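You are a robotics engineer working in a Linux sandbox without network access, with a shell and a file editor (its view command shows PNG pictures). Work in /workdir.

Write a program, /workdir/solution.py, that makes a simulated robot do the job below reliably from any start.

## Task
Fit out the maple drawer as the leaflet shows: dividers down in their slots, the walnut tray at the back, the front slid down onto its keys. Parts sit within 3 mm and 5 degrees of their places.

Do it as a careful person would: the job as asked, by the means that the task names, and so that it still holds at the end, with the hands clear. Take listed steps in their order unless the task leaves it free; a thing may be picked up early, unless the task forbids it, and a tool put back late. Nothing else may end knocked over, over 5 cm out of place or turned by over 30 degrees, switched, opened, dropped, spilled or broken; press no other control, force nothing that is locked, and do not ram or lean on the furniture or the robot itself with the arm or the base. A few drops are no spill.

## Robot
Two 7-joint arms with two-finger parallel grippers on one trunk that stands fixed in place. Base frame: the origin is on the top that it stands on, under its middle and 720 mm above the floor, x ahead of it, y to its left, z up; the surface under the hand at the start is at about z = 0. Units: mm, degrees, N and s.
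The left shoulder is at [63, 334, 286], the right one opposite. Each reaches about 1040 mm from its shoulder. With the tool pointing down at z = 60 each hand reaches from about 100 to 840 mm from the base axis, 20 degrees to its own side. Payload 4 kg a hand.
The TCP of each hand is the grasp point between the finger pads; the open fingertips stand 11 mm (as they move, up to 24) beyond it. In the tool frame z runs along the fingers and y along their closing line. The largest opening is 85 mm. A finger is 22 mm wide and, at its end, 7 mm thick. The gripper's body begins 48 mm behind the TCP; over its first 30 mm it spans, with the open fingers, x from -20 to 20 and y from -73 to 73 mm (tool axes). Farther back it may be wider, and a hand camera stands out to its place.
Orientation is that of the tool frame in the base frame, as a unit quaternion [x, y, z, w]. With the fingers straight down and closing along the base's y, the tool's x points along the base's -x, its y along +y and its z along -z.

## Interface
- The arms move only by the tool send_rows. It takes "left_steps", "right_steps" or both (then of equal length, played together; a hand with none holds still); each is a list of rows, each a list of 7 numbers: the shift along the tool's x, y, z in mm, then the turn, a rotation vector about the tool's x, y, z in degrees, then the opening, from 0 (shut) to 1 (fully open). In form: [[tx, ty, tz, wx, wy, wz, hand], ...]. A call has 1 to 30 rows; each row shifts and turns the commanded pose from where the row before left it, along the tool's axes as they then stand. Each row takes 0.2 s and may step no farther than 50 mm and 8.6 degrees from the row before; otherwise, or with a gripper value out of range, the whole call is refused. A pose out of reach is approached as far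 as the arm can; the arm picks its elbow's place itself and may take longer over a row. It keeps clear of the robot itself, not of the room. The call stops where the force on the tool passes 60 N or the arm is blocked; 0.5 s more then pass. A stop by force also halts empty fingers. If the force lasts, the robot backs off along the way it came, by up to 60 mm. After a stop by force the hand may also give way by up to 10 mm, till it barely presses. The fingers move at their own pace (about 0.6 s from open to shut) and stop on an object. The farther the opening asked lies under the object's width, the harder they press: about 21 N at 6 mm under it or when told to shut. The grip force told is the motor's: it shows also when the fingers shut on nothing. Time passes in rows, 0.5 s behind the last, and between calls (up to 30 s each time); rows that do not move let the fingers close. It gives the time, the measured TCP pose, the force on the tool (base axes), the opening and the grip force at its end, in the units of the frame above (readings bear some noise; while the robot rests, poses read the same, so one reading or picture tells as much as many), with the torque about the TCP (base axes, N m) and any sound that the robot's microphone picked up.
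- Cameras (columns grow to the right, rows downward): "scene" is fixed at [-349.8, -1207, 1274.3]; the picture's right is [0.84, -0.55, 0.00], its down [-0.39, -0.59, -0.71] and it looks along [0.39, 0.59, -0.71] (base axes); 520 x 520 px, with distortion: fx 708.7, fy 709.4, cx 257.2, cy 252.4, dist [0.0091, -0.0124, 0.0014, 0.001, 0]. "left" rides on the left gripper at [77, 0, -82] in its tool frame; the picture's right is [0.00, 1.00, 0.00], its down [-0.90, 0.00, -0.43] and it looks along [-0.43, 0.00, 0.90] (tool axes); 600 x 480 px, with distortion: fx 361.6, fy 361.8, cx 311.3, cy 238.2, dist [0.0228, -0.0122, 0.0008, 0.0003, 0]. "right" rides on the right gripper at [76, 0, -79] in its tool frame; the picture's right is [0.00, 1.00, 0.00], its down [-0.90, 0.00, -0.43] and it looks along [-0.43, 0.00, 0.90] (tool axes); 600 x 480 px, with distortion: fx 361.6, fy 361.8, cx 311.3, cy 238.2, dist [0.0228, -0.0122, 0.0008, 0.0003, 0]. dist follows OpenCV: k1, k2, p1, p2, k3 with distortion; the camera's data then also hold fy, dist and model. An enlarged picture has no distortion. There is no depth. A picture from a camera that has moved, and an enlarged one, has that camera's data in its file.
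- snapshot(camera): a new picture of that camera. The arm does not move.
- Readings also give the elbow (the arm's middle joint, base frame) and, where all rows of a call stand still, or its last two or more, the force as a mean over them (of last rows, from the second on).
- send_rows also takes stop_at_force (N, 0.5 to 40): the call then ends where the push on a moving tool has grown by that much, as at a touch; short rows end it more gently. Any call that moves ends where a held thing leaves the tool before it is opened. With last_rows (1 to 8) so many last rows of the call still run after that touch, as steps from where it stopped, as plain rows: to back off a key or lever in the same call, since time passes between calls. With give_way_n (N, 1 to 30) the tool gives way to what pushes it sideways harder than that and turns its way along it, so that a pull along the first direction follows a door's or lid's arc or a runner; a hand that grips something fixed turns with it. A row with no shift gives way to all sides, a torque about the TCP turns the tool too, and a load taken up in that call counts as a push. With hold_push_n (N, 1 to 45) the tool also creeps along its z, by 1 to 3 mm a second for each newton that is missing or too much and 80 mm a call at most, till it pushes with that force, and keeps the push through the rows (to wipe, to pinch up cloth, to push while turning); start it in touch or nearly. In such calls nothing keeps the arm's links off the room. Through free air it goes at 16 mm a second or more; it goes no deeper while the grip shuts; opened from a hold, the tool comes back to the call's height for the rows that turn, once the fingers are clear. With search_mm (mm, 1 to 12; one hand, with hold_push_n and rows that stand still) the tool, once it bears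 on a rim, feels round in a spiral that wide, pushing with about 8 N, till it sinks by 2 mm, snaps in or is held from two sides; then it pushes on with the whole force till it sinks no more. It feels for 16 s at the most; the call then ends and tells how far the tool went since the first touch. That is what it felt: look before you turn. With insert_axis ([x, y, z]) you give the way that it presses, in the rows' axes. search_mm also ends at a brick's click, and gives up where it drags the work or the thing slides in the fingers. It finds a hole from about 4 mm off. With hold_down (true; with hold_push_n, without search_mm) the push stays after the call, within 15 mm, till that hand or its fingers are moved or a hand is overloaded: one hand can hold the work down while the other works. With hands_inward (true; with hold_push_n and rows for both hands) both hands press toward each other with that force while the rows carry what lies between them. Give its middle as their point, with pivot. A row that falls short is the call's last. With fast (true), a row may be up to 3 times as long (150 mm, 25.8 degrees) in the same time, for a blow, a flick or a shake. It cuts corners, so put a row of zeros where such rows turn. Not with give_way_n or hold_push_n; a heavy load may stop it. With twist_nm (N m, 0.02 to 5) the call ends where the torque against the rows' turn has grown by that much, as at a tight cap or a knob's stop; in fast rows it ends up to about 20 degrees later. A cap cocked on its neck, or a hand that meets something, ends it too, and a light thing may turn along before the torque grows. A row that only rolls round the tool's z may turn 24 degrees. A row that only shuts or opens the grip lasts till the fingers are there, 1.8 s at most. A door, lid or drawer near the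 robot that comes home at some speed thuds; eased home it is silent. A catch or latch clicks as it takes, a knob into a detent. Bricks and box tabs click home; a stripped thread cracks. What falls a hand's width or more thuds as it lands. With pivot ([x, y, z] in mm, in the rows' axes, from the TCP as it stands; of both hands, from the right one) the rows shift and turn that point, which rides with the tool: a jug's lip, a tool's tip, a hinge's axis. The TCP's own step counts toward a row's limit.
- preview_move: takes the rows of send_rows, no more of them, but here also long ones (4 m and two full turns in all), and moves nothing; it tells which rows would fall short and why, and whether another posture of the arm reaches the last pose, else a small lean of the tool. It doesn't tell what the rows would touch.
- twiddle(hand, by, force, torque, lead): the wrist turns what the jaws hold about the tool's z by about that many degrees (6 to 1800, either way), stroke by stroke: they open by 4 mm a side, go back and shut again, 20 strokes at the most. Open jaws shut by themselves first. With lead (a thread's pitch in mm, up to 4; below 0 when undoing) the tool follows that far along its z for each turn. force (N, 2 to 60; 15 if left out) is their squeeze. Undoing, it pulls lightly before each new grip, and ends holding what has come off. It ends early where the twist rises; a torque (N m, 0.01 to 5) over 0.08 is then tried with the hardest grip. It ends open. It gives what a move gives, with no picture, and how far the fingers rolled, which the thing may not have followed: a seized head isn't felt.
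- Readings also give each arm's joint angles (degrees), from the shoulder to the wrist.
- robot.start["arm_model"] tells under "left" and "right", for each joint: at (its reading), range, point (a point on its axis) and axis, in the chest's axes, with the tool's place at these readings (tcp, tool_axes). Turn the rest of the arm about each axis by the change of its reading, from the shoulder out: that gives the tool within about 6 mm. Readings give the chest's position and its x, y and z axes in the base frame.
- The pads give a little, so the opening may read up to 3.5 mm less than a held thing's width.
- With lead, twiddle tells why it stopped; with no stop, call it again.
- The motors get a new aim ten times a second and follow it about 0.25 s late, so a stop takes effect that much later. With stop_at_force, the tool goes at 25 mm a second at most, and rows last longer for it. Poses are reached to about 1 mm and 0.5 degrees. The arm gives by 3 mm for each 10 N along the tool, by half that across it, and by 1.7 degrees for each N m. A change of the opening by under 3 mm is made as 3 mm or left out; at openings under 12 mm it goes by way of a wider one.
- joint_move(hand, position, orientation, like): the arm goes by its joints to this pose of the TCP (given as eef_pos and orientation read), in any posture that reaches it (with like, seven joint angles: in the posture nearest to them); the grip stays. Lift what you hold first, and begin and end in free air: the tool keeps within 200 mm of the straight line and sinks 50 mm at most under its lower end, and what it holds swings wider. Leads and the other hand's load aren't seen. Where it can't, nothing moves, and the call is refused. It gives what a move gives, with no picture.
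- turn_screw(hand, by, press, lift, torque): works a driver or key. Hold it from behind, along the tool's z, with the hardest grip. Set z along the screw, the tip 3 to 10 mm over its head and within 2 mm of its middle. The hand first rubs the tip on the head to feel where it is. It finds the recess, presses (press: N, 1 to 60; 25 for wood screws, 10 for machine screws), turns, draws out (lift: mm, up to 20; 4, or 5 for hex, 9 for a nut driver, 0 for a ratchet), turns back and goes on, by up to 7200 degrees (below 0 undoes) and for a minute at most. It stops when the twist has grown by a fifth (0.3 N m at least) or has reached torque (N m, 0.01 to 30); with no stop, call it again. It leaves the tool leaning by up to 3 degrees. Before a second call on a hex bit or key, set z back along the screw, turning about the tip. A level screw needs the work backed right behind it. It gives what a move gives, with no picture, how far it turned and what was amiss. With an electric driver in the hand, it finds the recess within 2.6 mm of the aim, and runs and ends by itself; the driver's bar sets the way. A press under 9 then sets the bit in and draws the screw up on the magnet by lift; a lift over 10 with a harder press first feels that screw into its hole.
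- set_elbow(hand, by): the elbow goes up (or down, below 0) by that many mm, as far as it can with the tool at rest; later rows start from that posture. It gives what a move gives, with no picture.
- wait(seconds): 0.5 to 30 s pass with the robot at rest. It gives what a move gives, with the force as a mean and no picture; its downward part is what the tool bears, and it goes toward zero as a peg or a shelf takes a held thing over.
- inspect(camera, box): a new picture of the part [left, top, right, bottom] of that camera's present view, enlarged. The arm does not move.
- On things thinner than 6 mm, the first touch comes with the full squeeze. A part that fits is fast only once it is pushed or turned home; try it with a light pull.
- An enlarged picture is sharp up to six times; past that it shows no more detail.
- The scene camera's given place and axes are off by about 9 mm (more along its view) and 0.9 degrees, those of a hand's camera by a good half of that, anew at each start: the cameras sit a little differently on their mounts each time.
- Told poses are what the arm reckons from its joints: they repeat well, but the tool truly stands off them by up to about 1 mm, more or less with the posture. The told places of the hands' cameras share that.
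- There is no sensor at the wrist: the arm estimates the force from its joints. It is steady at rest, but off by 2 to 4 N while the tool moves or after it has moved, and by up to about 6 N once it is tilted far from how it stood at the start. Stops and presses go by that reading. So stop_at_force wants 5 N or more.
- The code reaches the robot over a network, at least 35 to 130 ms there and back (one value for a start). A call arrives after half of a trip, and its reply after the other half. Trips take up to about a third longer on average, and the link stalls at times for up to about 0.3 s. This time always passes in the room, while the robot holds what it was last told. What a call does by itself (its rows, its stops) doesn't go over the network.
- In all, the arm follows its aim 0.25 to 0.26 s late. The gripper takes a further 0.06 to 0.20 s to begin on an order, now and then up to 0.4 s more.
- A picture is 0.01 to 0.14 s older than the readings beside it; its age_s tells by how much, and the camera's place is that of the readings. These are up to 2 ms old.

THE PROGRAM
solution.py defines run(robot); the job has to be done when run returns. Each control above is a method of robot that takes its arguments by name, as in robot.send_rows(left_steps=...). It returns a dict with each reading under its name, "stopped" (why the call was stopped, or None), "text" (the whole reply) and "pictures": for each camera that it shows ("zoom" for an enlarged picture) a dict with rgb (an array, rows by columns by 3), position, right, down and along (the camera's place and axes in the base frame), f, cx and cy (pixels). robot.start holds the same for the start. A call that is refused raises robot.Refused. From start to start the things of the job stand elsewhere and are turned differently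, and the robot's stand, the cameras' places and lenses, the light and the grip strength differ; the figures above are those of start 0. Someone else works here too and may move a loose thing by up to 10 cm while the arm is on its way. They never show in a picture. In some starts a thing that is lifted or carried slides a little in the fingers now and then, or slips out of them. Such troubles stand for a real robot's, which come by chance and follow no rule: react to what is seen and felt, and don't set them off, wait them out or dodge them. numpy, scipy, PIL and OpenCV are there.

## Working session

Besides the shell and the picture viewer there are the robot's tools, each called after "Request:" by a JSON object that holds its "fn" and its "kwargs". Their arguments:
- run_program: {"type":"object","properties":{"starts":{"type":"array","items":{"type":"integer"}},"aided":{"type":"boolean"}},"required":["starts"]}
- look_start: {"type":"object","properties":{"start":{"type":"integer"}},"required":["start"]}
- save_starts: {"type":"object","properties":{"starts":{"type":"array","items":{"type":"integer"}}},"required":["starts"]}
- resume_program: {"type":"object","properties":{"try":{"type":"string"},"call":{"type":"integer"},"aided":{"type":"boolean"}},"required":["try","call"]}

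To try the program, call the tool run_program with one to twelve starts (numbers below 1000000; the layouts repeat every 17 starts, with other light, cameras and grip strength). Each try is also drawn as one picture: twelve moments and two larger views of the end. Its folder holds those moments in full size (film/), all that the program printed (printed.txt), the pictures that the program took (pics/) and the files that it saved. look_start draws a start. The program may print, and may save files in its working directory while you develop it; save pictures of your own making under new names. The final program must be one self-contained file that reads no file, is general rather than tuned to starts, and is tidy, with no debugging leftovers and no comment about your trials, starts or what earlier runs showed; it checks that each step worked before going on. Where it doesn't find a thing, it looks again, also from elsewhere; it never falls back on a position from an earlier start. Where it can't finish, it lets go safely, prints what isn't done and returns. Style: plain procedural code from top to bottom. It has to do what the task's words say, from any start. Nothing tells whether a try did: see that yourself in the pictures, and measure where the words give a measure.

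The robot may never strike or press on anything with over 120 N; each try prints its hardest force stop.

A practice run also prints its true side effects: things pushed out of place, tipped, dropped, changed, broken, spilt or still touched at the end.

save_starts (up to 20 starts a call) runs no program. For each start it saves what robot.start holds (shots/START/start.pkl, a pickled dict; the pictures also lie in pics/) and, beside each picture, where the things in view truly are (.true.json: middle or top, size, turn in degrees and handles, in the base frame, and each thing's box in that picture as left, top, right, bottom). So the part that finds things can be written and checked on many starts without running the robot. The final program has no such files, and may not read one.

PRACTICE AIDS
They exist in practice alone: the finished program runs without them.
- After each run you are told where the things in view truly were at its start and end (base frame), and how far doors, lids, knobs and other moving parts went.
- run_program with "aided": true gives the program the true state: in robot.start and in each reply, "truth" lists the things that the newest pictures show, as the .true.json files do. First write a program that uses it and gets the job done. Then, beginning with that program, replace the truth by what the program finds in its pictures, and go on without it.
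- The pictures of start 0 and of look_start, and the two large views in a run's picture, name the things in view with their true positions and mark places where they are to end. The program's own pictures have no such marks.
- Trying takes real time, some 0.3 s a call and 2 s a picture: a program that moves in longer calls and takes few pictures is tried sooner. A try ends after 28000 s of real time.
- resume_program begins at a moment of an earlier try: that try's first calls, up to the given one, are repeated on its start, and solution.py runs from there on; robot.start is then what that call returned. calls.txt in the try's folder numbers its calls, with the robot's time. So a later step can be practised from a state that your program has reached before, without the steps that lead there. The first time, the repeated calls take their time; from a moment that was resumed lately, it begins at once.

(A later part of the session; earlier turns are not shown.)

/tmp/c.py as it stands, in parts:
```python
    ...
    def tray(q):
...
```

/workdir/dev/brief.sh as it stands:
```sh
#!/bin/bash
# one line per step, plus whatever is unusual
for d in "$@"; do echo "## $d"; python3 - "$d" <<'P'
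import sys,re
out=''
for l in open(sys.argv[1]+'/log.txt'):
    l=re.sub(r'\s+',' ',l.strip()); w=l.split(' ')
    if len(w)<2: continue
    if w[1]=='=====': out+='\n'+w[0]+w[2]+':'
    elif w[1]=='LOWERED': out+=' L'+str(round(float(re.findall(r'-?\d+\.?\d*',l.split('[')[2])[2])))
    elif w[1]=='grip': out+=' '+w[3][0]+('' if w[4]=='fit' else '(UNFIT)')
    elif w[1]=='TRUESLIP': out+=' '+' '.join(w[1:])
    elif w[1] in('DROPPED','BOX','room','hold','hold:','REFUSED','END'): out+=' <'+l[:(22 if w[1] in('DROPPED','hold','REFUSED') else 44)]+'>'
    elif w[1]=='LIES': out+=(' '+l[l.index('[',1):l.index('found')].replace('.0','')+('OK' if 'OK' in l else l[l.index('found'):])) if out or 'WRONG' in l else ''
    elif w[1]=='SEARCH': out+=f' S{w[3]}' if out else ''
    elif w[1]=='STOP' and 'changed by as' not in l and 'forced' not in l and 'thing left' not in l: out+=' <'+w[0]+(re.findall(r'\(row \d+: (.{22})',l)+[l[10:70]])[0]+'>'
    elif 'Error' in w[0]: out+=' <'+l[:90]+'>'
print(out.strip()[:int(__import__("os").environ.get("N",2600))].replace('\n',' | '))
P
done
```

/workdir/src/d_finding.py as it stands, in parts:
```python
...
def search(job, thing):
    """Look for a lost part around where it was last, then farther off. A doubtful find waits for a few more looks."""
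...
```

```bash
cd /workdir; N=3500 dev/brief.sh runs/023_start3 runs/023_start9;  N=1500 dev/brief.sh runs/023_start4 runs/023_start6 runs/023_start11 runs/023_start14
```

```text
## runs/023_start3
[56]long: <[56] room 4.15 [-4. -6.93 0. ] 0.0> l L0 | [92]long: r L0 | [122]cross: l L1 | [153]cross: l L0 | [181]middle: r <[192] DROPPED middle [> S0.53 [300, -462, 15] 91 tilt 90 OK S0.6 [300, -462, 15] 91 tilt 90 OK r(UNFIT) <[217] hold out -10.99 > TRUESLIP [-1.3 0.1 1.5] tilt 49 l TRUESLIP [-1.5 0.1 0.9] tilt 4 L0 | [249]side: l <[257] DROPPED side [ 2> S0.55 [278, -394, 21] -92 tilt 90 OK S0.6 [278, -394, 21] -92 tilt 90 OK r(UNFIT) <[288] hold out -11.5 [> TRUESLIP [ 0.9 0.2 -1.1] tilt 50 l TRUESLIP [ 0.7 -0.3 -2. ] tilt 3 L0 | [319]side: r L1 | [352]tray: r L0 | [378]slat: r L0 | [407]slat: r L1 | [434]slat: r L0 | [458]front: l <[468] DROPPED front [2> S0.77 [217, 230, 20] -112 tilt 91 OK S0.76 [217, 230, 20] -112 tilt 91 OK <[487] hold: nudge [165. 0. 0.] -20 -0.97> S0.71 [219, 230, 20] -111 tilt 91 OK S0.76 [219, 230, 20] -111 tilt 91 OK <[510] hold: nudge [159.38 42.71 0. ] -20 -0.> S0.68 [232, 233, 20] -112 tilt 90 OK S0.75 [232, 233, 20] -112 tilt 90 OK <[532] hold: nudge [ 31.06 115.91 0. ] -20 -0> S0.74 [260, 329, 21] -103 tilt 110 OK l(UNFIT) <[548]joint 6 at its end (1 > S0.74 [260, 329, 21] -103 tilt 110 OK l(UNFIT) <[559]joint 6 at its end (1 > S0.74 [260, 329, 21] -103 tilt 110 OK l(UNFIT) l(UNFIT) <[570] hold: nudge [-25.98 15. 0. ] -20 -0.97> S0.73 [260, 329, 21] -103 tilt 110 OK l(UNFIT) <[586]joint 6 at its end (1 > S0.73 [260, 329, 21] -103 tilt 110 OK l(UNFIT) <[599]joint 6 at its end (1 > <[600]joint 6 at its end (1 > S0.71 [260, 329, 21] -103 tilt 110 OK l(UNFIT) <[608]joint 6 at its end (1 > S0.73 [260, 329, 21] -103 tilt 110 OK l(UNFIT) <[620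]joint 6 at its end (1 > S0.74 [260, 329, 21] -103 tilt 110 OK l(UNFIT) <[632]joint 6 at its end (1 > S0.73 [260, 329, 21] -103 tilt 110 OK l(UNFIT) <[642]joint 6 at its end (1 > <[643]joint 6 at its end (1 > <[644]joint 6 at its end (1 > S0.45 [260, 329, 21] -103 tilt 110 found [253. 297. 20.] tilt 110 WRONG S0.47 [260, 329, 21] -103 tilt 110 found [247. 270. 20.] tilt 110 WRONG l(UNFIT) <[663] hold: nudge [ 0. 50. 0.] -22 -0.97> S0.0 [265, 346, 21] -103 tilt 110 found [ 0. -12. -52.] tilt 0 WRONG S0.47 [265, 346, 21] -103 tilt 110 found [249. 278. 21.] tilt 110 WRONG l(UNFIT) <[689]joint 6 at its end (1 > S0.46 [265, 346, 21] -103 tilt 110 found [251. 287. 20.] tilt 110 WRONG S0.47 [265, 346, 21] -103 tilt 110 found [249. 278. 20.] tilt 110 WRONG l(UNFIT) <[708]joint 6 at its end (1 > S0.46 [265, 346, 21] -103 tilt 110 found [249. 278. 21.] tilt 110 WRONG S0.47 [265, 346, 21] -103 tilt 110 found [249. 278. 21.] tilt 110 WRONG l(UNFIT) l(UNFIT) <[725] hold: nudge [-15. 25.98 0. ] -20 -0.97> S0.5 [264, 347, 21] -103 tilt 110 found [279. 405. 20.] tilt 110 WRONG S0.0 [264, 347, 21] -103 tilt 110 found [ 0. -12. -52.] tilt 0 WRONG S0.47 [264, 347, 21] -103 tilt 110 found [248. 278. 21.] tilt 110 WRONG l(UNFIT) <[759]joint 6 at its end (1 > S0.22 [264, 347, 21] -103 tilt 110 found [328. 352. 57.] tilt 168 WRONG S0.49 [264, 347, 21] -103 tilt 110 found [279. 405. 20.] tilt 110 WRONG l(UNFIT) <[777]joint 6 at its end (1 > <[778]joint 6 at its end (1 > S0.65 [264, 347, 21] -103 tilt 110 OK l(UNFIT) <[789]joint 6 at its end (1 > <RuntimeError: a front part does not go into its place> <[793] END 3418 s real>
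## runs/023_start9
[59]long: <[59] room 7.98 [ -0. -20. 0.] 0.0> l <[76] DROPPED long [328> S0.33 [357, 170, 15] 0 tilt 132 found [359. 203. 34.] tilt 71 WRONG S0.27 [357, 170, 15] 0 tilt 132 found [342. 132. 35.] tilt 164 WRONG S0.27 [357, 170, 15] 0 tilt 132 found [358. 207. 25.] tilt 87 WRONG S0.54 [357, 170, 15] 0 tilt 132 OK S0.51 [357, 170, 15] 0 tilt 132 OK l(UNFIT) <[126] hold out 1.5 [ 3> TRUESLIP [-0.2 -1.6 -4.3] tilt 93 r L0 | [160]long: r L0 | [189]cross: l L0 | [216]cross: l <[224] DROPPED cross [3> S0.61 [338, 89, 64] 16 tilt 91 OK r S0.63 [339, 86, 63] 16 tilt 87 OK l(UNFIT) <[264] hold out -12.19 > TRUESLIP [-1.1 2.4 -0.8] tilt 48 r L-1 | [295]middle: l <[305] DROPPED middle [> S0.6 [253, -255, 27] 91 tilt 86 OK r(UNFIT) <[326] hold out -9.56 [> TRUESLIP [-0.4 1.2 -0.3] tilt 41 l TRUESLIP [-0. -0.7 0. ] tilt 2 L1 | [361]side: l L0 | [387]side: r <[401] DROPPED side [ 3> S0.56 [326, -362, 26] -90 tilt 0 OK r L0 | [437]tray: l L1 | [463]slat: r <[475] DROPPED slat [ 3> S0.41 [368, -363, 20] -90 tilt 0 OK S0.46 [368, -363, 20] -90 tilt 0 OK r TRUESLIP [-1. 0.5 1.7] tilt 2 TRUESLIP [-0.7 0.8 0.9] tilt 2 L0 | [517]slat: r <[525] DROPPED slat [ 4> S0.42 [434, -374, 21] -94 tilt 90 found [ 315. -385. 5.] tilt 110 WRONG S0.49 [434, -374, 21] -94 tilt 90 OK r(UNFIT) <[544] hold: nudge [-50. 0. 0.] -24 -1.0> S0.51 [386, -375, 21] -96 tilt 90 OK r(UNFIT) <[567] hold out -13.1 [> TRUESLIP [2.5 0.3 1.3] tilt 44 l TRUESLIP [1. 0.4 2.7] tilt 6 L27 L28 <[602] hold: set down [ 250. -250. 34.97 0. 1> S0.64 [264, 89, 67] -90 tilt 0 found [ 250. -251. 12.] tilt 1 WRONG r L28 L29 L29 L25 <[674] hold: set down [ 350. -250. 38.72 -173> S0.62 [264, 89, 67] -90 tilt 0 found [ 349. -249. 12.] tilt 1 WRONG r L29 L29 L1 | [734]slat: r L1 | [758]front: l <[772] DROPPED front [3> S0.54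 [355, 347, 71] 156 tilt 0 OK l TRUESLIP [ 1.1 2.8 -0.9] tilt 0 L14 <[817] END 2741 s real>
## runs/023_start4
[56]long: l L0 | [83]long: r L0 | [113]cross: r L0 | [140]cross: r <[148] DROPPED cross [3> S0.72 [338, 188, 21] -36 tilt 90 OK l(UNFIT) <[170] hold out -12.19 > TRUESLIP [-0.6 0.4 -0.9] tilt 47 r L53 TRUESLIP [1.5 0.5 1. ] tilt 4 L-1 | [216]middle: r <[224] DROPPED middle [> S0.67 [390, -487, 17] 89 tilt 91 OK S0.68 [390, -487, 17] 89 tilt 91 OK r(UNFIT) <[249] hold out -11.51 > TRUESLIP [-1.4 1.4 -3.4] tilt 51 l TRUESLIP [-2. 1.3 -3.4] tilt 0 L0 | [281]side: r <[291] DROPPED side [ 4> S0.53 [570, -336, 20] -28 tilt 0 OK S0.6 [570, -336, 20] -28 tilt 0 OK r L0 | [339]side: r L1 | [365]tray: l <[373] DROPPED tray [37> S0.55 [332, -242, 17] 4 tilt 0 OK S0.59 [332, -242, 17] 4 tilt 0 OK r L0 | [420]slat: r L0 | [444]slat: r L0 | [468]slat: r L0 | [492]front: l L13 <[525] END 1665 s real>
## runs/023_start6
[65]long: l L0 | [91]long: l L1 | [118]cross: r L0 | [152]cross: r L0 | [183]middle: r L2 | [208]side: r L0 | [234]side: r L0 | [260]tray: l L0 | [286]slat: r L0 | [315]slat: r L1 | [343]slat: r <[352] DROPPED slat [ 4> S0.43 [438, -350, 3] -90 tilt 90 OK S0.46 [438, -350, 3] -90 tilt 90 OK r(UNFIT) <[379] hold out -10.65 > TRUESLIP [ 0.3 -0.9 0.5] tilt 132 l TRUESLIP [ 0.8 -0.2 0.5] tilt 179 TRUESLIP [ 0.7 0.9 -0.1] tilt 180 L1 | [414]front: l <[425] DROPPED front [3> S0.61 [373, 366, 53] 1 tilt 0 OK l L14 <[466] END 1446 s real>
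## runs/023_start11
[56]long: <[56] room 10.1 [ -0. -16. 0.] 0.0> l <[73] DROPPED long [ 37> S0.67 [339, -115, 11] -46 tilt 90 OK r(UNFIT) <[92] hold out -10.26 [> <[96] REFUSED joint_mov> TRUESLIP [ 1.5 -1.2 1.9] tilt 42 l <[110] REFUSED joint_mo> <[118]joint 6, 7 at its end > L0 | [133]long: l L0 | [158]cross: r L0 | [192]cross: r L3 | [222]middle: r TRUESLIP [ 0. -0.3 -5. ] tilt 0 L5 | [247]side: r L1 | [276]side: r L1 | [305]tray: r <[313] DROPPED tray [ 2> S0.53 [276, -316, 17] 6 tilt 0 OK r L-1 | [347]slat: r L0 | [374]slat: r L1 | [401]slat: r L0 | [428]front: l <[439] DROPPED front [3> S0.56 [256, 59, 35] -171 tilt 89 OK l(UNFIT) <[455] hold out -10.81 > TRUESLIP [-2.3 -0.6 -0. ] tilt 36 r L13 <[494] END 1588 s real>
## runs/023_start14
[60]long: l TRUESLIP [ 0.3 1.7 -15.8] tilt 0 L1 | [84]long: l TRUESLIP [ 0.2 1.2 -5. ] tilt 0 L0 | [109]cross: r <[123] DROPPED cross [3> S0.65 [348, 249, 16] -40 tilt 94 OK l(UNFIT) <[145] hold out -10.89 > TRUESLIP [ 0.9 0.2 -0.2] tilt 36 r L0 | [177]cross: l L0 | [203]middle: l L0 | [228]side: l <[236] DROPPED side [28> S0.66 [252, -182, 26] 172 tilt 93 OK r(UNFIT) <[253] hold out -12.91 > TRUESLIP [-2.5 -1.5 1.1] tilt 42 l <[265]joint 6, 7 at its end > TRUESLIP [-1.3 0.3 -0.9] tilt 9 L0 | [286]side: r L0 | [314]tray: r L0 | [341]slat: r L-1 | [365]slat: r L0 | [389]slat: r <[397] DROPPED slat [33> S0.6 [381, -164, 14] -87 tilt 0 OK S0.57 [381, -164, 14] -87 tilt 0 OK r L0 | [439]front: l <[450] DROPPED front [3> S0.6 [370, 501, 63] -132 tilt 4 OK S0.56 [370, 501, 63] -132 tilt 4 OK l L14 <[498] END 1601 s real>
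```

```bash
cd /workdir; awk -F'[][]' '$2>=567 && $2<=734' runs/023_start9/log.txt | grep -v "travel\|unwind\|STOP\|anchor" | cut -c1-150
```

```text
[567] hold out -13.1 [375.12   7.99 230.29  17.42  54.35 141.21] [ -2.15   0.    -4.55   7.85  -0.   179.83]
[571] swing 0.53 [-1.66  1.08  3.13 -0.93  3.41  0.01]
[571] refit slat 0.54 [ 2.08  0.16 -0.9  -0.65  2.5   0.03]
[571] TRUESLIP [2.5 0.3 1.3] tilt 44
[571] grip slat left fit -20/-20 w 6.0 [-0.  0. 20.  0. -0.  0.] room 4.5 turn 35
[573] refit slat 0.45 [-0.02  1.05 -0.02  0.01  0.   -0.17]
[576] closed 6.5 35.1 [-0.46 -0.35 -0.65 -0.37 -0.19  0.  ] [2.1, -1.2, 0.6]
[581] TRUESLIP [1.  0.4 2.7] tilt 6
[581] refit slat 0.4 [-0.   -0.04 -0.    0.   -0.   -0.35]
[581] refit tray 0.56 [ 1.16  1.73  1.05  0.09  0.02 -0.04]
[585] SLIDE 0.6 [ 0.96  0.13  2.36  0.06 -6.14  0.15] [0.6]
[588] TRUE [-1.6  0.4  0.3] tilt 1
[588] refit slat 0.37 [-0.   -0.06 -0.    0.   -0.    0.07]
[588] refit tray 0.51 [-3.41 -0.1  -0.09  0.05 -0.03 -0.03]
[588] moved [-0.1   3.41 -0.09 -0.03 -0.05 -0.03]
[589] LOWERED 1 [-0.64 -1.38 27.46 -0.01  0.08 -0.48] [-1.6, -0.3, 0.5]
[593] TRUE [-1.3  1.  -0.4] tilt 1
[593] refit slat 0.43 [-0.01 -0.07 -0.   -0.   -0.   -0.53]
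[593] refit tray 0.46 [-3.63  0.88  0.09  0.03 -0.02  0.38]
[597] SLIDE 0.59 [-0.05 -0.25  0.16  0.    0.09  0.31] [0.59]
[600] TRUE [-1.4  0.9  0.3] tilt 1
[600] refit slat 0.4 [-0.01  0.22 -0.   -0.   -0.   -0.37]
[600] refit tray 0.52 [-1.88  0.04 -0.31 -0.03  0.   -0.  ]
[600] moved [ 0.04  1.88 -0.31  0.    0.03 -0.  ]
[601] LOWERED 1 [-1.39 -0.47 27.76  0.07  0.27 -0.37] [-0.6, -4.6, 0.8]
[602] hold: set down [ 250.   -250.     34.97    0.    180.      0.  ]
[619] SEARCH slat 0.64 [ 250.08 -250.59   26.3    -0.51   -0.12   -0.33]
[619] LIES [264.0, 89.0, 67.0] -90.0 tilt 0 found [ 250. -251.   12.] tilt 1 WRONG
[619] grip slat right fit -15/-15 w 6.0 [ -0.   0.  20.  16.  -0. 179.] room 4.3 turn 10
[621] refit slat 0.61 [-0.15 -0.54  0.04  0.02  0.   -0.04]
[624] closed 6.1 34.8 [ 0.93 -0.64 -1.21 -0.09  0.22 -0.07] [0.3, 1.1, -0.6]
[627] TRUE [ 0.9 -0.1  1.5] tilt 0
[627] refit slat 0.57 [-0.    0.07  0.   -0.   -0.   -0.27]
[627] refit box 0.71 [ 0.06 -0.18  0.07  0.07 -0.03 -0.02]
[627] refit tray 0.52 [ 0.45 -1.64 -0.72 -0.09 -0.01  0.02]
[631] SLIDE 0.55 [-0.31  0.33  1.03  0.    0.37  0.16] [0.51]
[634] TRUE [ 1.1 -0.9  0.5] tilt 0
[634] refit slat 0.58 [ 0.   -0.29 -0.   -0.    0.   -0.25]
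[634] refit tray 0.48 [ 1.15  0.24 -0.11 -0.02 -0.03  0.03]
[634] moved [ 0.24 -1.15 -0.11 -0.03  0.02  0.03]
[635] LOWERED 1 [ 1.02 -0.93 28.1   0.09  0.23 -0.37] [-0.7, 0.2, 1.6]
[639] TRUE [ 0.5 -0.8  1.2] tilt 0
[639] refit slat 0.61 [ 0.    0.04 -0.   -0.    0.   -0.01]
[639] refit box 0.7 [ 0.01  0.28 -0.2   0.02 -0.01 -0.02]
[639] refit tray 0.53 [-1.28 -0.28  0.06 -0.06 -0.02  0.01]
[643] SLIDE 0.55 [0.14 0.28 0.14 0.   0.13 0.11] [0.51]
[646] TRUE [ 1.2 -0.8  0.4] tilt 0
[646] refit slat 0.58 [-0.   -0.3  -0.    0.    0.   -0.13]
[646] refit tray 0.47 [ 1.31 -0.05  0.05 -0.03  0.07  0.01]
[646] moved [-0.05 -1.31  0.05  0.07  0.03  0.01]
[647] LOWERED 1 [ 1.26 -0.55 28.81 -0.01  0.13 -0.47] [0.1, -1.5, 0.0]
[651] TRUE [ 1.5 -0.2  0.5] tilt 0
[651] refit slat 0.62 [-0.   -0.01  0.   -0.   -0.    0.02]
[651] refit box 0.72 [ 0.12 -0.14  0.1  -0.01  0.01  0.  ]
[651] refit tray 0.53 [-1.17  0.03 -0.11 -0.02  0.   -0.06]
[657] SLIDE 0.54 [-0.03  0.32  0.12  0.    0.34  0.07] [0.5]
[660] TRUE [ 1.4 -0.3  0.1] tilt 0
[660] refit slat 0.59 [-0.  -0.3  0.  -0.  -0.  -0.1]
[660] refit tray 0.52 [ 1.08 -0.02 -0.03 -0.04  0.04 -0.  ]
[660] moved [-0.02 -1.08 -0.03  0.04  0.04 -0.  ]
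[661] LOWERED 1 [ 0.7   0.61 28.92 -0.14  0.19  0.14] [0.2, 1.1, 0.6]
[665] TRUE [0.9 0.  0.6] tilt 0
[665] refit slat 0.62 [ 0.   -0.02 -0.   -0.    0.    0.03]
[665] refit box 0.7 [-0.03  0.15  0.11 -0.02  0.01 -0.02]
[665] refit tray 0.52 [-0.97  0.01  0.05 -0.   -0.    0.03]
[669] SLIDE 0.53 [0.34 0.26 0.15 0.   0.36 0.07] [0.51]
[672] TRUE [ 1.2 -0.6 -0. ] tilt 0
[672] refit slat 0.56 [-0.   -0.26  0.    0.   -0.   -0.08]
[672] refit tray 0.48 [ 1.05 -0.32 -0.3  -0.04 -0.04 -0.  ]
[672] moved [-0.32 -1.05 -0.3  -0.04  0.04 -0.  ]
[673] LOWERED 1 [ 3.36 -0.24 24.91  0.16 -0.56 -0.52] [-1.0, -1.5, 0.3]
[674] hold: set down [ 350.   -250.     38.72 -173.87   46.59    0.  ]
[687] refit box 0.76 [ 0.83  0.71 -0.29  0.06 -0.07  0.03]
[687] SEARCH slat 0.62 [ 349.01 -248.45   26.24   -0.56   -0.19  -29.65]
[687] LIES [264.0, 89.0, 67.0] -90.0 tilt 0 found [ 349. -249.   12.] tilt 1 WRONG
[687] grip slat right fit -20/-19 w 6.0 [-0.  0. 20.  0. -0.  0.] room 4.5 turn 132
[689] refit slat 0.71 [ 0.67 -0.19  0.07  0.04 -0.   -0.16]
[692] closed 6.1 35.4 [-0.13  0.29 -0.14  0.02  0.1  -0.15] [-0.9, -0.4, -0.8]
[695] TRUE [-0.8  0.   2.3] tilt 0
[695] refit slat 0.52 [ 0.   -0.15  0.    0.    0.   -0.38]
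[695] refit box 0.72 [-0.99 -0.74  0.03 -0.17 -0.03  0.06]
[695] refit tray 0.53 [-0.75 -0.15  0.39  0.08  0.03 -0.16]
[699] SLIDE 0.55 [-0.35 -0.3   1.4   0.   -0.27  0.27] [0.56]
[702] TRUE [-0.7  0.2  0.2] tilt 0
[702] refit slat 0.44 [ 0.    0.36  0.    0.    0.   -0.23]
[702] refit tray 0.55 [ 0.5  -0.26 -0.31 -0.05  0.08 -0.08]
[702] moved [ 0.26  0.5  -0.31 -0.08 -0.05 -0.08]
[703] LOWERED 1 [-0.8   0.96 28.97  0.26 -0.1  -0.61] [0.6, -0.3, -0.1]
[707] TRUE [-0.9  0.5  0.7] tilt 0
[707] refit slat 0.56 [ 0.01  0.    0.   -0.    0.   -0.  ]
[707] refit box 0.72 [ 0.19  0.07  0.01  0.01 -0.02 -0.07]
[707] refit tray 0.47 [-0.28  0.65  0.34  0.04 -0.05  0.09]
[711] SLIDE 0.55 [-0.01 -0.31 -0.19 -0.05  0.07  0.29] [0.55]
[714] TRUE [-1.1  0.8  0.4] tilt 0
[714] refit slat 0.43 [ 0.    0.33  0.    0.    0.   -0.24]
[714] refit tray 0.51 [ 3.16 -0.31 -0.03 -0.07  0.04  0.02]
[714] moved [ 0.31  3.16 -0.03 -0.04 -0.07  0.02]
[715] LOWERED 1 [-0.73 -0.16 28.78  0.53 -0.03 -0.61] [-0.5, -0.3, -0.8]
[719] TRUE [-0.7  0.2  0.9] tilt 0
[719] refit slat 0.54 [ 0.01 -0.01  0.   -0.    0.   -0.03]
[719] refit box 0.73 [-0.25 -0.02  0.06 -0.05 -0.02  0.02]
[719] refit tray 0.55 [ 5.    0.48  0.1   0.12  0.05 -0.  ]
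[723] SLIDE 0.56 [ 0.09 -0.2   0.11 -0.   -0.21  0.14] [0.56]
[726] TRUE [-0.5  0.6  0.4] tilt 0
[726] refit slat 0.46 [ 0.01  0.21  0.    0.    0.   -0.08]
[726] refit tray 0.57 [-1.55 -0.29 -0.12 -0.05 -0.02  0.01]
[726] moved [ 0.29 -1.55 -0.12  0.02 -0.05  0.01]
[728] LOWERED 1 [-0.29 -0.79  0.57 -0.03 -0.07  0.09] [1.1, 0.9, 2.8]
[734] refit box 0.72 [ 0.28  0.17  0.03  0.17  0.05 -0.02]
[734] refit tray 0.68 [-0.6  -0.26 -0.23 -0.17  0.08  0.06]
[734] refit slat 0.69 [-0.29 -0.36  0.47  0.13  0.34  0.15]
[734] ===== slat
[734] grip slat right fit -20/-15 w 6.0 [-0.  0. 20.  0. -0.  0.] room 2.0 turn 95
```

```bash
cd /workdir; awk -F'[][]' '$2>=484 && $2<=612' runs/023_start3/log.txt | grep -v "refit" | cut -c1-230; ls runs/023_start3/*search* | head -20
```

```text
[484] travel left [316. 166. 245.] 147 True [26.9, 22.4, -7.8, 96.3, 2.2, 86.4, -2.8]
[486] travel left [207. 213. 275.] 57 True [28.6, -14.7, -6.4, 124.7, -2.0, 70.1, 88.5]
[487] SEARCH front 0.76 [168.11 249.04  31.37  59.32 -85.44 -86.6 ]
[487] LIES [217.0, 230.0, 20.0] -112.0 tilt 91 found [217. 229.  20.] tilt 91 OK
[487] hold: nudge [165.   0.   0.] -20 -0.97
[488] travel left [213. 231. 176.] 147 True [17.5, 7.0, -16.3, 130.0, 2.0, 58.2, -2.3]
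[490] STOP stopped in row 8 (left hand): the force on the tool changed by as much as w []
[493] nudged [214.97   0.59  -1.83] [-0.8, -0.2, -1.3]
[495] travel left [387. 247. 275.] -107 True [17.6, 6.0, 4.1, 106.1, -0.3, 67.9, -86.0]
[497] travel left [400. 223. 275.] 163 True [12.1, 9.1, -5.4, 102.8, 0.4, 68.3, -0.3]
[499] travel left [322. 248. 268.] 163 True [10.7, -16.1, -4.1, 131.2, -2.9, 44.7, 4.7]
[501] travel left [376. 211. 275.] 73 True [23.7, 6.3, 3.4, 106.0, -0.2, 67.8, 87.2]
[502] SEARCH front 0.71 [169.81 248.66  31.22  59.98 -84.49 -86.13]
[502] LIES [219.0, 230.0, 20.0] -111.0 tilt 91 found [219. 230.  20.] tilt 90 OK
[503] travel left [229. 246. 275.] -122 True [16.8, -14.6, -6.4, 124.5, -2.0, 69.9, -79.9]
[505] travel left [235. 219. 275.] 148 True [33.8, -11.9, 1.8, 123.2, 0.2, 68.7, 0.2]
[507] travel left [317. 167. 245.] 148 True [35.8, 22.0, 5.2, 96.8, -1.3, 86.3, 2.4]
[509] travel left [208. 213. 275.] 58 True [41.0, -14.9, 2.6, 124.8, 0.5, 70.0, 83.7]
[510] SEARCH front 0.76 [169.54 248.23  31.54  59.99 -84.69 -85.88]
[510] LIES [219.0, 230.0, 20.0] -111.0 tilt 91 found [219. 229.  20.] tilt 91 OK
[510] hold: nudge [159.38  42.71   0.  ] -20 -0.97
[511] travel left [215. 231. 177.] 147 True [28.2, 6.7, -4.2, 130.1, 0.6, 58.2, -0.4]
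[513] STOP stopped in row 8 (left hand): the force on the tool changed by as much as w []
[515] STOP stopped in row 13 (left hand): the force on the tool changed by as much as  []
[515] nudged [51.55 13.92  0.35] [1.8, -2.6, 5.0]
[517] travel left [381. 291. 275.] -100 True [19.1, 4.3, 13.6, 108.9, -1.3, 66.8, -84.3]
[519] travel left [397. 268. 275.] 170 True [15.0, 6.9, 5.1, 105.4, -0.3, 67.7, 0.4]
[521] travel left [321. 282. 268.] 170 True [16.6, -17.6, 5.5, 131.7, 1.9, 46.1, -1.5]
[523] travel left [374. 253. 275.] 80 True [30.8, 4.3, 18.5, 108.5, -1.2, 67.4, 88.2]
[524] SEARCH front 0.68 [183.26 251.86  31.72  60.03 -84.39 -86.5 ]
[524] LIES [232.0, 233.0, 20.0] -112.0 tilt 90 found [232. 233.  20.] tilt 90 OK
[525] travel left [241. 249. 275.] -120 True [26.4, -13.3, 2.4, 124.1, 0.5, 69.1, -84.3]
[527] travel left [249. 223. 275.] 150 True [44.2, -11.1, 12.4, 122.4, 2.4, 68.4, -3.5]
[529] travel left [334. 175. 245.] 150 True [40.3, 23.6, 15.7, 94.9, -4.1, 87.4, 6.2]
[531] travel left [223. 216. 275.] 60 True [49.9, -13.9, 11.8, 124.3, 3.0, 69.4, 80.3]
[532] SEARCH front 0.75 [183.03 251.44  31.79  59.93 -84.43 -86.31]
[532] LIES [232.0, 233.0, 20.0] -112.0 tilt 90 found [232. 233.  20.] tilt 90 OK
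[532] hold: nudge [ 31.06 115.91   0.  ] -20 -0.97
[533] travel left [228. 234. 177.] 150 True [36.2, 7.6, 8.0, 128.9, -1.0, 58.5, 2.0]
[535] STOP stopped in row 8 (left hand): the force on the tool changed by as much as w []
[538] nudged [ 40.61 150.45  -2.37] [-4.3, -2.3, 5.5]
[540] travel left [261. 367. 275.] -85 True [1.6, -12.5, 9.7, 123.3, 2.2, 69.3, -87.7]
[542] travel left [282. 350. 275.] -175 True [16.6, -10.6, 17.9, 121.9, 3.8, 68.3, -5.6]
[544] travel left [379. 358. 245.] -175 True [11.9, 24.9, 25.2, 94.1, -7.1, 88.0, 10.7]
[546] travel left [265. 329. 275.] 95 True [22.1, -13.4, 17.1, 123.6, 4.2, 69.3, 78.1]
[547] SEARCH front 0.74 [208.61 340.86  13.8   75.17 -95.38 -66.67]
[547] LIES [260.0, 329.0, 21.0] -103.0 tilt 110 found [261. 328.  21.] tilt 110 OK
[547] grip front left UNFIT 68/89 w 22 [104.  -3.  75. 180.   0.  -8.] room 4.5 turn 81
[548] STOP  ['left hand out of reach, approached as far as the arm can: row 25 (row 25: joint 6 at its end (1 is at the shoulder); short by 3.0 mm and 3.0 degrees)']
[548] travel left [427. 407.  83.] -100 False [12.6, 61.9, 26.4, 64.0, 6.6, 117.4, -56.6]
[549] travel left [257. 348. 275.] -90 True [52.2, -21.2, 39.9, 125.0, 14.1, 72.0, -108.7]
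[550] unwind -19 [-4.7, -13.7, 0.9, 124.3, 0.3, 69.0, -84.4] [-0.42 -0.21 -0.12 -0.42  0.11 -0.11] None
[553] travel left [276. 329. 275.] 180 True [11.3, -10.9, 8.9, 122.4, 2.1, 68.4, -3.1]
[555] travel left [373. 329. 245.] 180 True [8.3, 23.5, 12.1, 95.0, -3.2, 87.3, 5.1]
[557] travel left [256. 310. 275.] 90 True [15.3, -13.5, 7.7, 123.9, 1.9, 69.7, 81.9]
[558] SEARCH front 0.74 [208.56 340.91  13.51  75.09 -95.32 -66.65]
[558] LIES [260.0, 329.0, 21.0] -103.0 tilt 110 found [261. 328.  20.] tilt 110 OK
[558] grip front left UNFIT 74/93 w 22 [120.  -3.  75.   0. 180.   0.] room 4.5 turn 99
[559] STOP  ['left hand out of reach, approached as far as the arm can: row 12 (row 12: joint 6 at its end (1 is at the shoulder); short by 19.0 mm and 6.0 degrees)']
[559] travel left [429. 411.  83.] 76 False [12.1, 60.9, 30.4, 64.7, 1.6, 117.4, 121.4]
[561] travel left [257. 349. 275.] -90 True [26.5, -15.7, 23.8, 124.6, 6.9, 70.0, -95.9]
[563] travel left [276. 329. 275.] 180 True [50.7, -15.9, 39.1, 122.9, 10.5, 70.0, -15.8]
[564] unwind -19 [0.6, -10.4, 0.9, 121.9, 0.1, 68.7, 0.7] [ 0.03  0.15 -0.72 -0.04 -0.2   0.22] None
[567] travel left [373. 329. 245.] 180 True [1.0, 22.9, 1.8, 95.0, -0.3, 86.8, 0.8]
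[569] travel left [256. 310. 275.] 90 True [4.6, -13.3, 0.0, 123.9, -0.4, 69.4, 85.8]
[570] SEARCH front 0.74 [208.65 340.82  13.6   75.12 -95.35 -66.63]
[570] LIES [260.0, 329.0, 21.0] -103.0 tilt 110 found [261. 328.  20.] tilt 110 OK
[570] grip front left UNFIT 84/98 w 22 [136.  -3.  75.   0. 175.   0.] room 4.2 turn 98
[570] grip front left UNFIT 58/64 w 22 [ 88.  -3.  75. 180.   0.   0.] room 4.5 turn 84
[570] hold: nudge [-25.98  15.     0.  ] -20 -0.97
[571] travel left [256. 329. 176.] 90 True [2.7, 8.2, 3.3, 128.4, -0.2, 58.7, 91.1]
[573] STOP stopped in row 8 (left hand): the force on the tool changed by as much as w []
[575] nudged [-34.19  20.07  -3.15] [0.7, 0.6, -0.1]
[578] travel left [229. 363. 275.] -85 True [-38.4, -18.4, -17.3, 126.2, -5.9, 71.3, -70.9]
[580] travel left [250. 346. 275.] -175 True [-15.0, -13.9, -7.3, 124.2, -1.7, 70.0, 3.6]
[582] travel left [347. 354. 245.] -175 True [-11.7, 20.4, -8.9, 99.4, 2.3, 85.1, -2.5]
[584] travel left [232. 325. 275.] 95 True [-6.0, -17.0, -4.7, 126.1, -1.6, 71.1, 87.0]
[585] SEARCH front 0.73 [208.63 340.67  13.88  75.19 -95.4  -66.62]
[585] LIES [260.0, 329.0, 21.0] -103.0 tilt 110 found [261. 328.  21.] tilt 110 OK
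[585] grip front left UNFIT 84/97 w 22 [136.  -3.  75.   0. 175.   0.] room 4.5 turn 98
[586] STOP  ['left hand out of reach, approached as far as the arm can: row 12 (row 12: joint 6 at its end (1 is at the shoulder); short by 10.0 mm and 3.0 degrees)']
[586] travel left [429. 415.  83.] 73 False [15.4, 64.4, 35.6, 63.2, 3.4, 117.5, 126.3]
[588] travel left [257. 348. 275.] -90 True [70.1, 47.1, 138.8, 126.0, -29.1, 92.2, -11.1]
[589] unwind -19 [-3.5, -13.5, 2.1, 124.8, 0.7, 68.3, -83.8] [ 1.84 -0.66  3.39 -0.45  0.28  0.68] None
[592] travel left [276. 329. 275.] 180 True [12.5, -11.0, 10.7, 122.4, 1.8, 68.5, -2.4]
[594] travel left [373. 329. 245.] 180 True [9.5, 23.5, 13.7, 95.0, -3.6, 87.3, 5.4]
[596] travel left [256. 310. 275.] 90 True [16.9, -14.1, 8.7, 124.4, 2.5, 69.2, 80.9]
[597] SEARCH front 0.73 [208.7  340.7   13.94  75.15 -95.37 -66.6 ]
[597] LIES [260.0, 329.0, 21.0] -103.0 tilt 110 found [261. 328.  21.] tilt 110 OK
[597] grip front left UNFIT 68/104 w 22 [104.  -3.  75. 180.   0.  -8.] room 4.5 turn 81
[599] STOP  ['left hand out of reach, approached as far as the arm can: row 8 (row 8: joint 6 at its end (1 is at the shoulder); short by 6.0 mm and 7.0 degrees)']
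[599] travel left [427. 407.  83.] -100 False [12.6, 62.3, 31.0, 62.9, 1.8, 117.5, -55.2]
[600] STOP  ['left hand out of reach, approached as far as the arm can: row 1 (row 1: joint 6 at its end (1 is at the shoulder); short by 6.0 mm and 1.0 degrees)']
[600] travel left [257. 348. 275.] -90 False [12.7, 61.8, 31.1, 62.8, 2.0, 117.8, -55.3]
[602] travel left [276. 329. 275.] 180 True [32.5, -13.4, 26.0, 123.7, 6.3, 68.0, -9.0]
[604] travel left [373. 329. 245.] 180 True [24.6, 25.5, 35.5, 95.6, -9.5, 88.2, 14.2]
[606] travel left [257. 310. 275.] 90 True [41.3, -16.5, 26.6, 124.7, 7.6, 70.2, 71.8]
[607] SEARCH front 0.71 [208.59 340.77  13.66  75.1  -95.28 -66.7 ]
[607] LIES [260.0, 329.0, 21.0] -103.0 tilt 110 found [261. 328.  20.] tilt 110 OK
[607] grip front left UNFIT 74/108 w 22 [120.  -3.  75.   0. 180.   0.] room 4.5 turn 99
[608] STOP  ['left hand out of reach, approached as far as the arm can: row 12 (row 12: joint 6 at its end (1 is at the shoulder); short by 19.0 mm and 7.0 degrees)']
[608] travel left [429. 411.  83.] 76 False [15.2, 62.8, 37.7, 64.5, -1.3, 117.7, 125.9]
[610] travel left [257. 348. 275.] -90 True [66.3, 50.0, 140.5, 125.4, -29.7, 96.1, -7.2]
[611] unwind -19 [-4.7, -13.6, 1.1, 124.2, 0.2, 69.2, -83.4] [ 0.15 -0.76  0.12 -0.2   0.03  0.7 ] None
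runs/023_start3/fit198search.jpg
runs/023_start3/fit207search.jpg
runs/023_start3/fit269search.jpg
runs/023_start3/fit278search.jpg
runs/023_start3/fit474search.jpg
runs/023_start3/fit483search.jpg
runs/023_start3/fit498search.jpg
runs/023_start3/fit506search.jpg
runs/023_start3/fit520search.jpg
runs/023_start3/fit528search.jpg
runs/023_start3/fit543search.jpg
runs/023_start3/fit554search.jpg
runs/023_start3/fit566search.jpg
runs/023_start3/fit581search.jpg
runs/023_start3/fit593search.jpg
runs/023_start3/fit603search.jpg
runs/023_start3/fit615search.jpg
runs/023_start3/fit627search.jpg
runs/023_start3/fit637search.jpg
runs/023_start3/fit651search.jpg
```

```bash
cd /workdir; python3 - <<'E'
import cv2,numpy as np
def m(fs,name,cols=2):
    ims=[cv2.resize(cv2.imread(f),(800,640)) for f in fs]
    cv2.imwrite(name,np.vstack([np.hstack(ims[i:i+cols]) for i in range(0,len(ims),cols)]))
m([f'runs/023_start3/fit{n}search.jpg' for n in (483,543)],'/tmp/m.png')
m([f'runs/023_start9/fit{n}tray.jpg' for n in (627,634,714,726)],'/tmp/m2.png')
E
```

```text
(no output)
```

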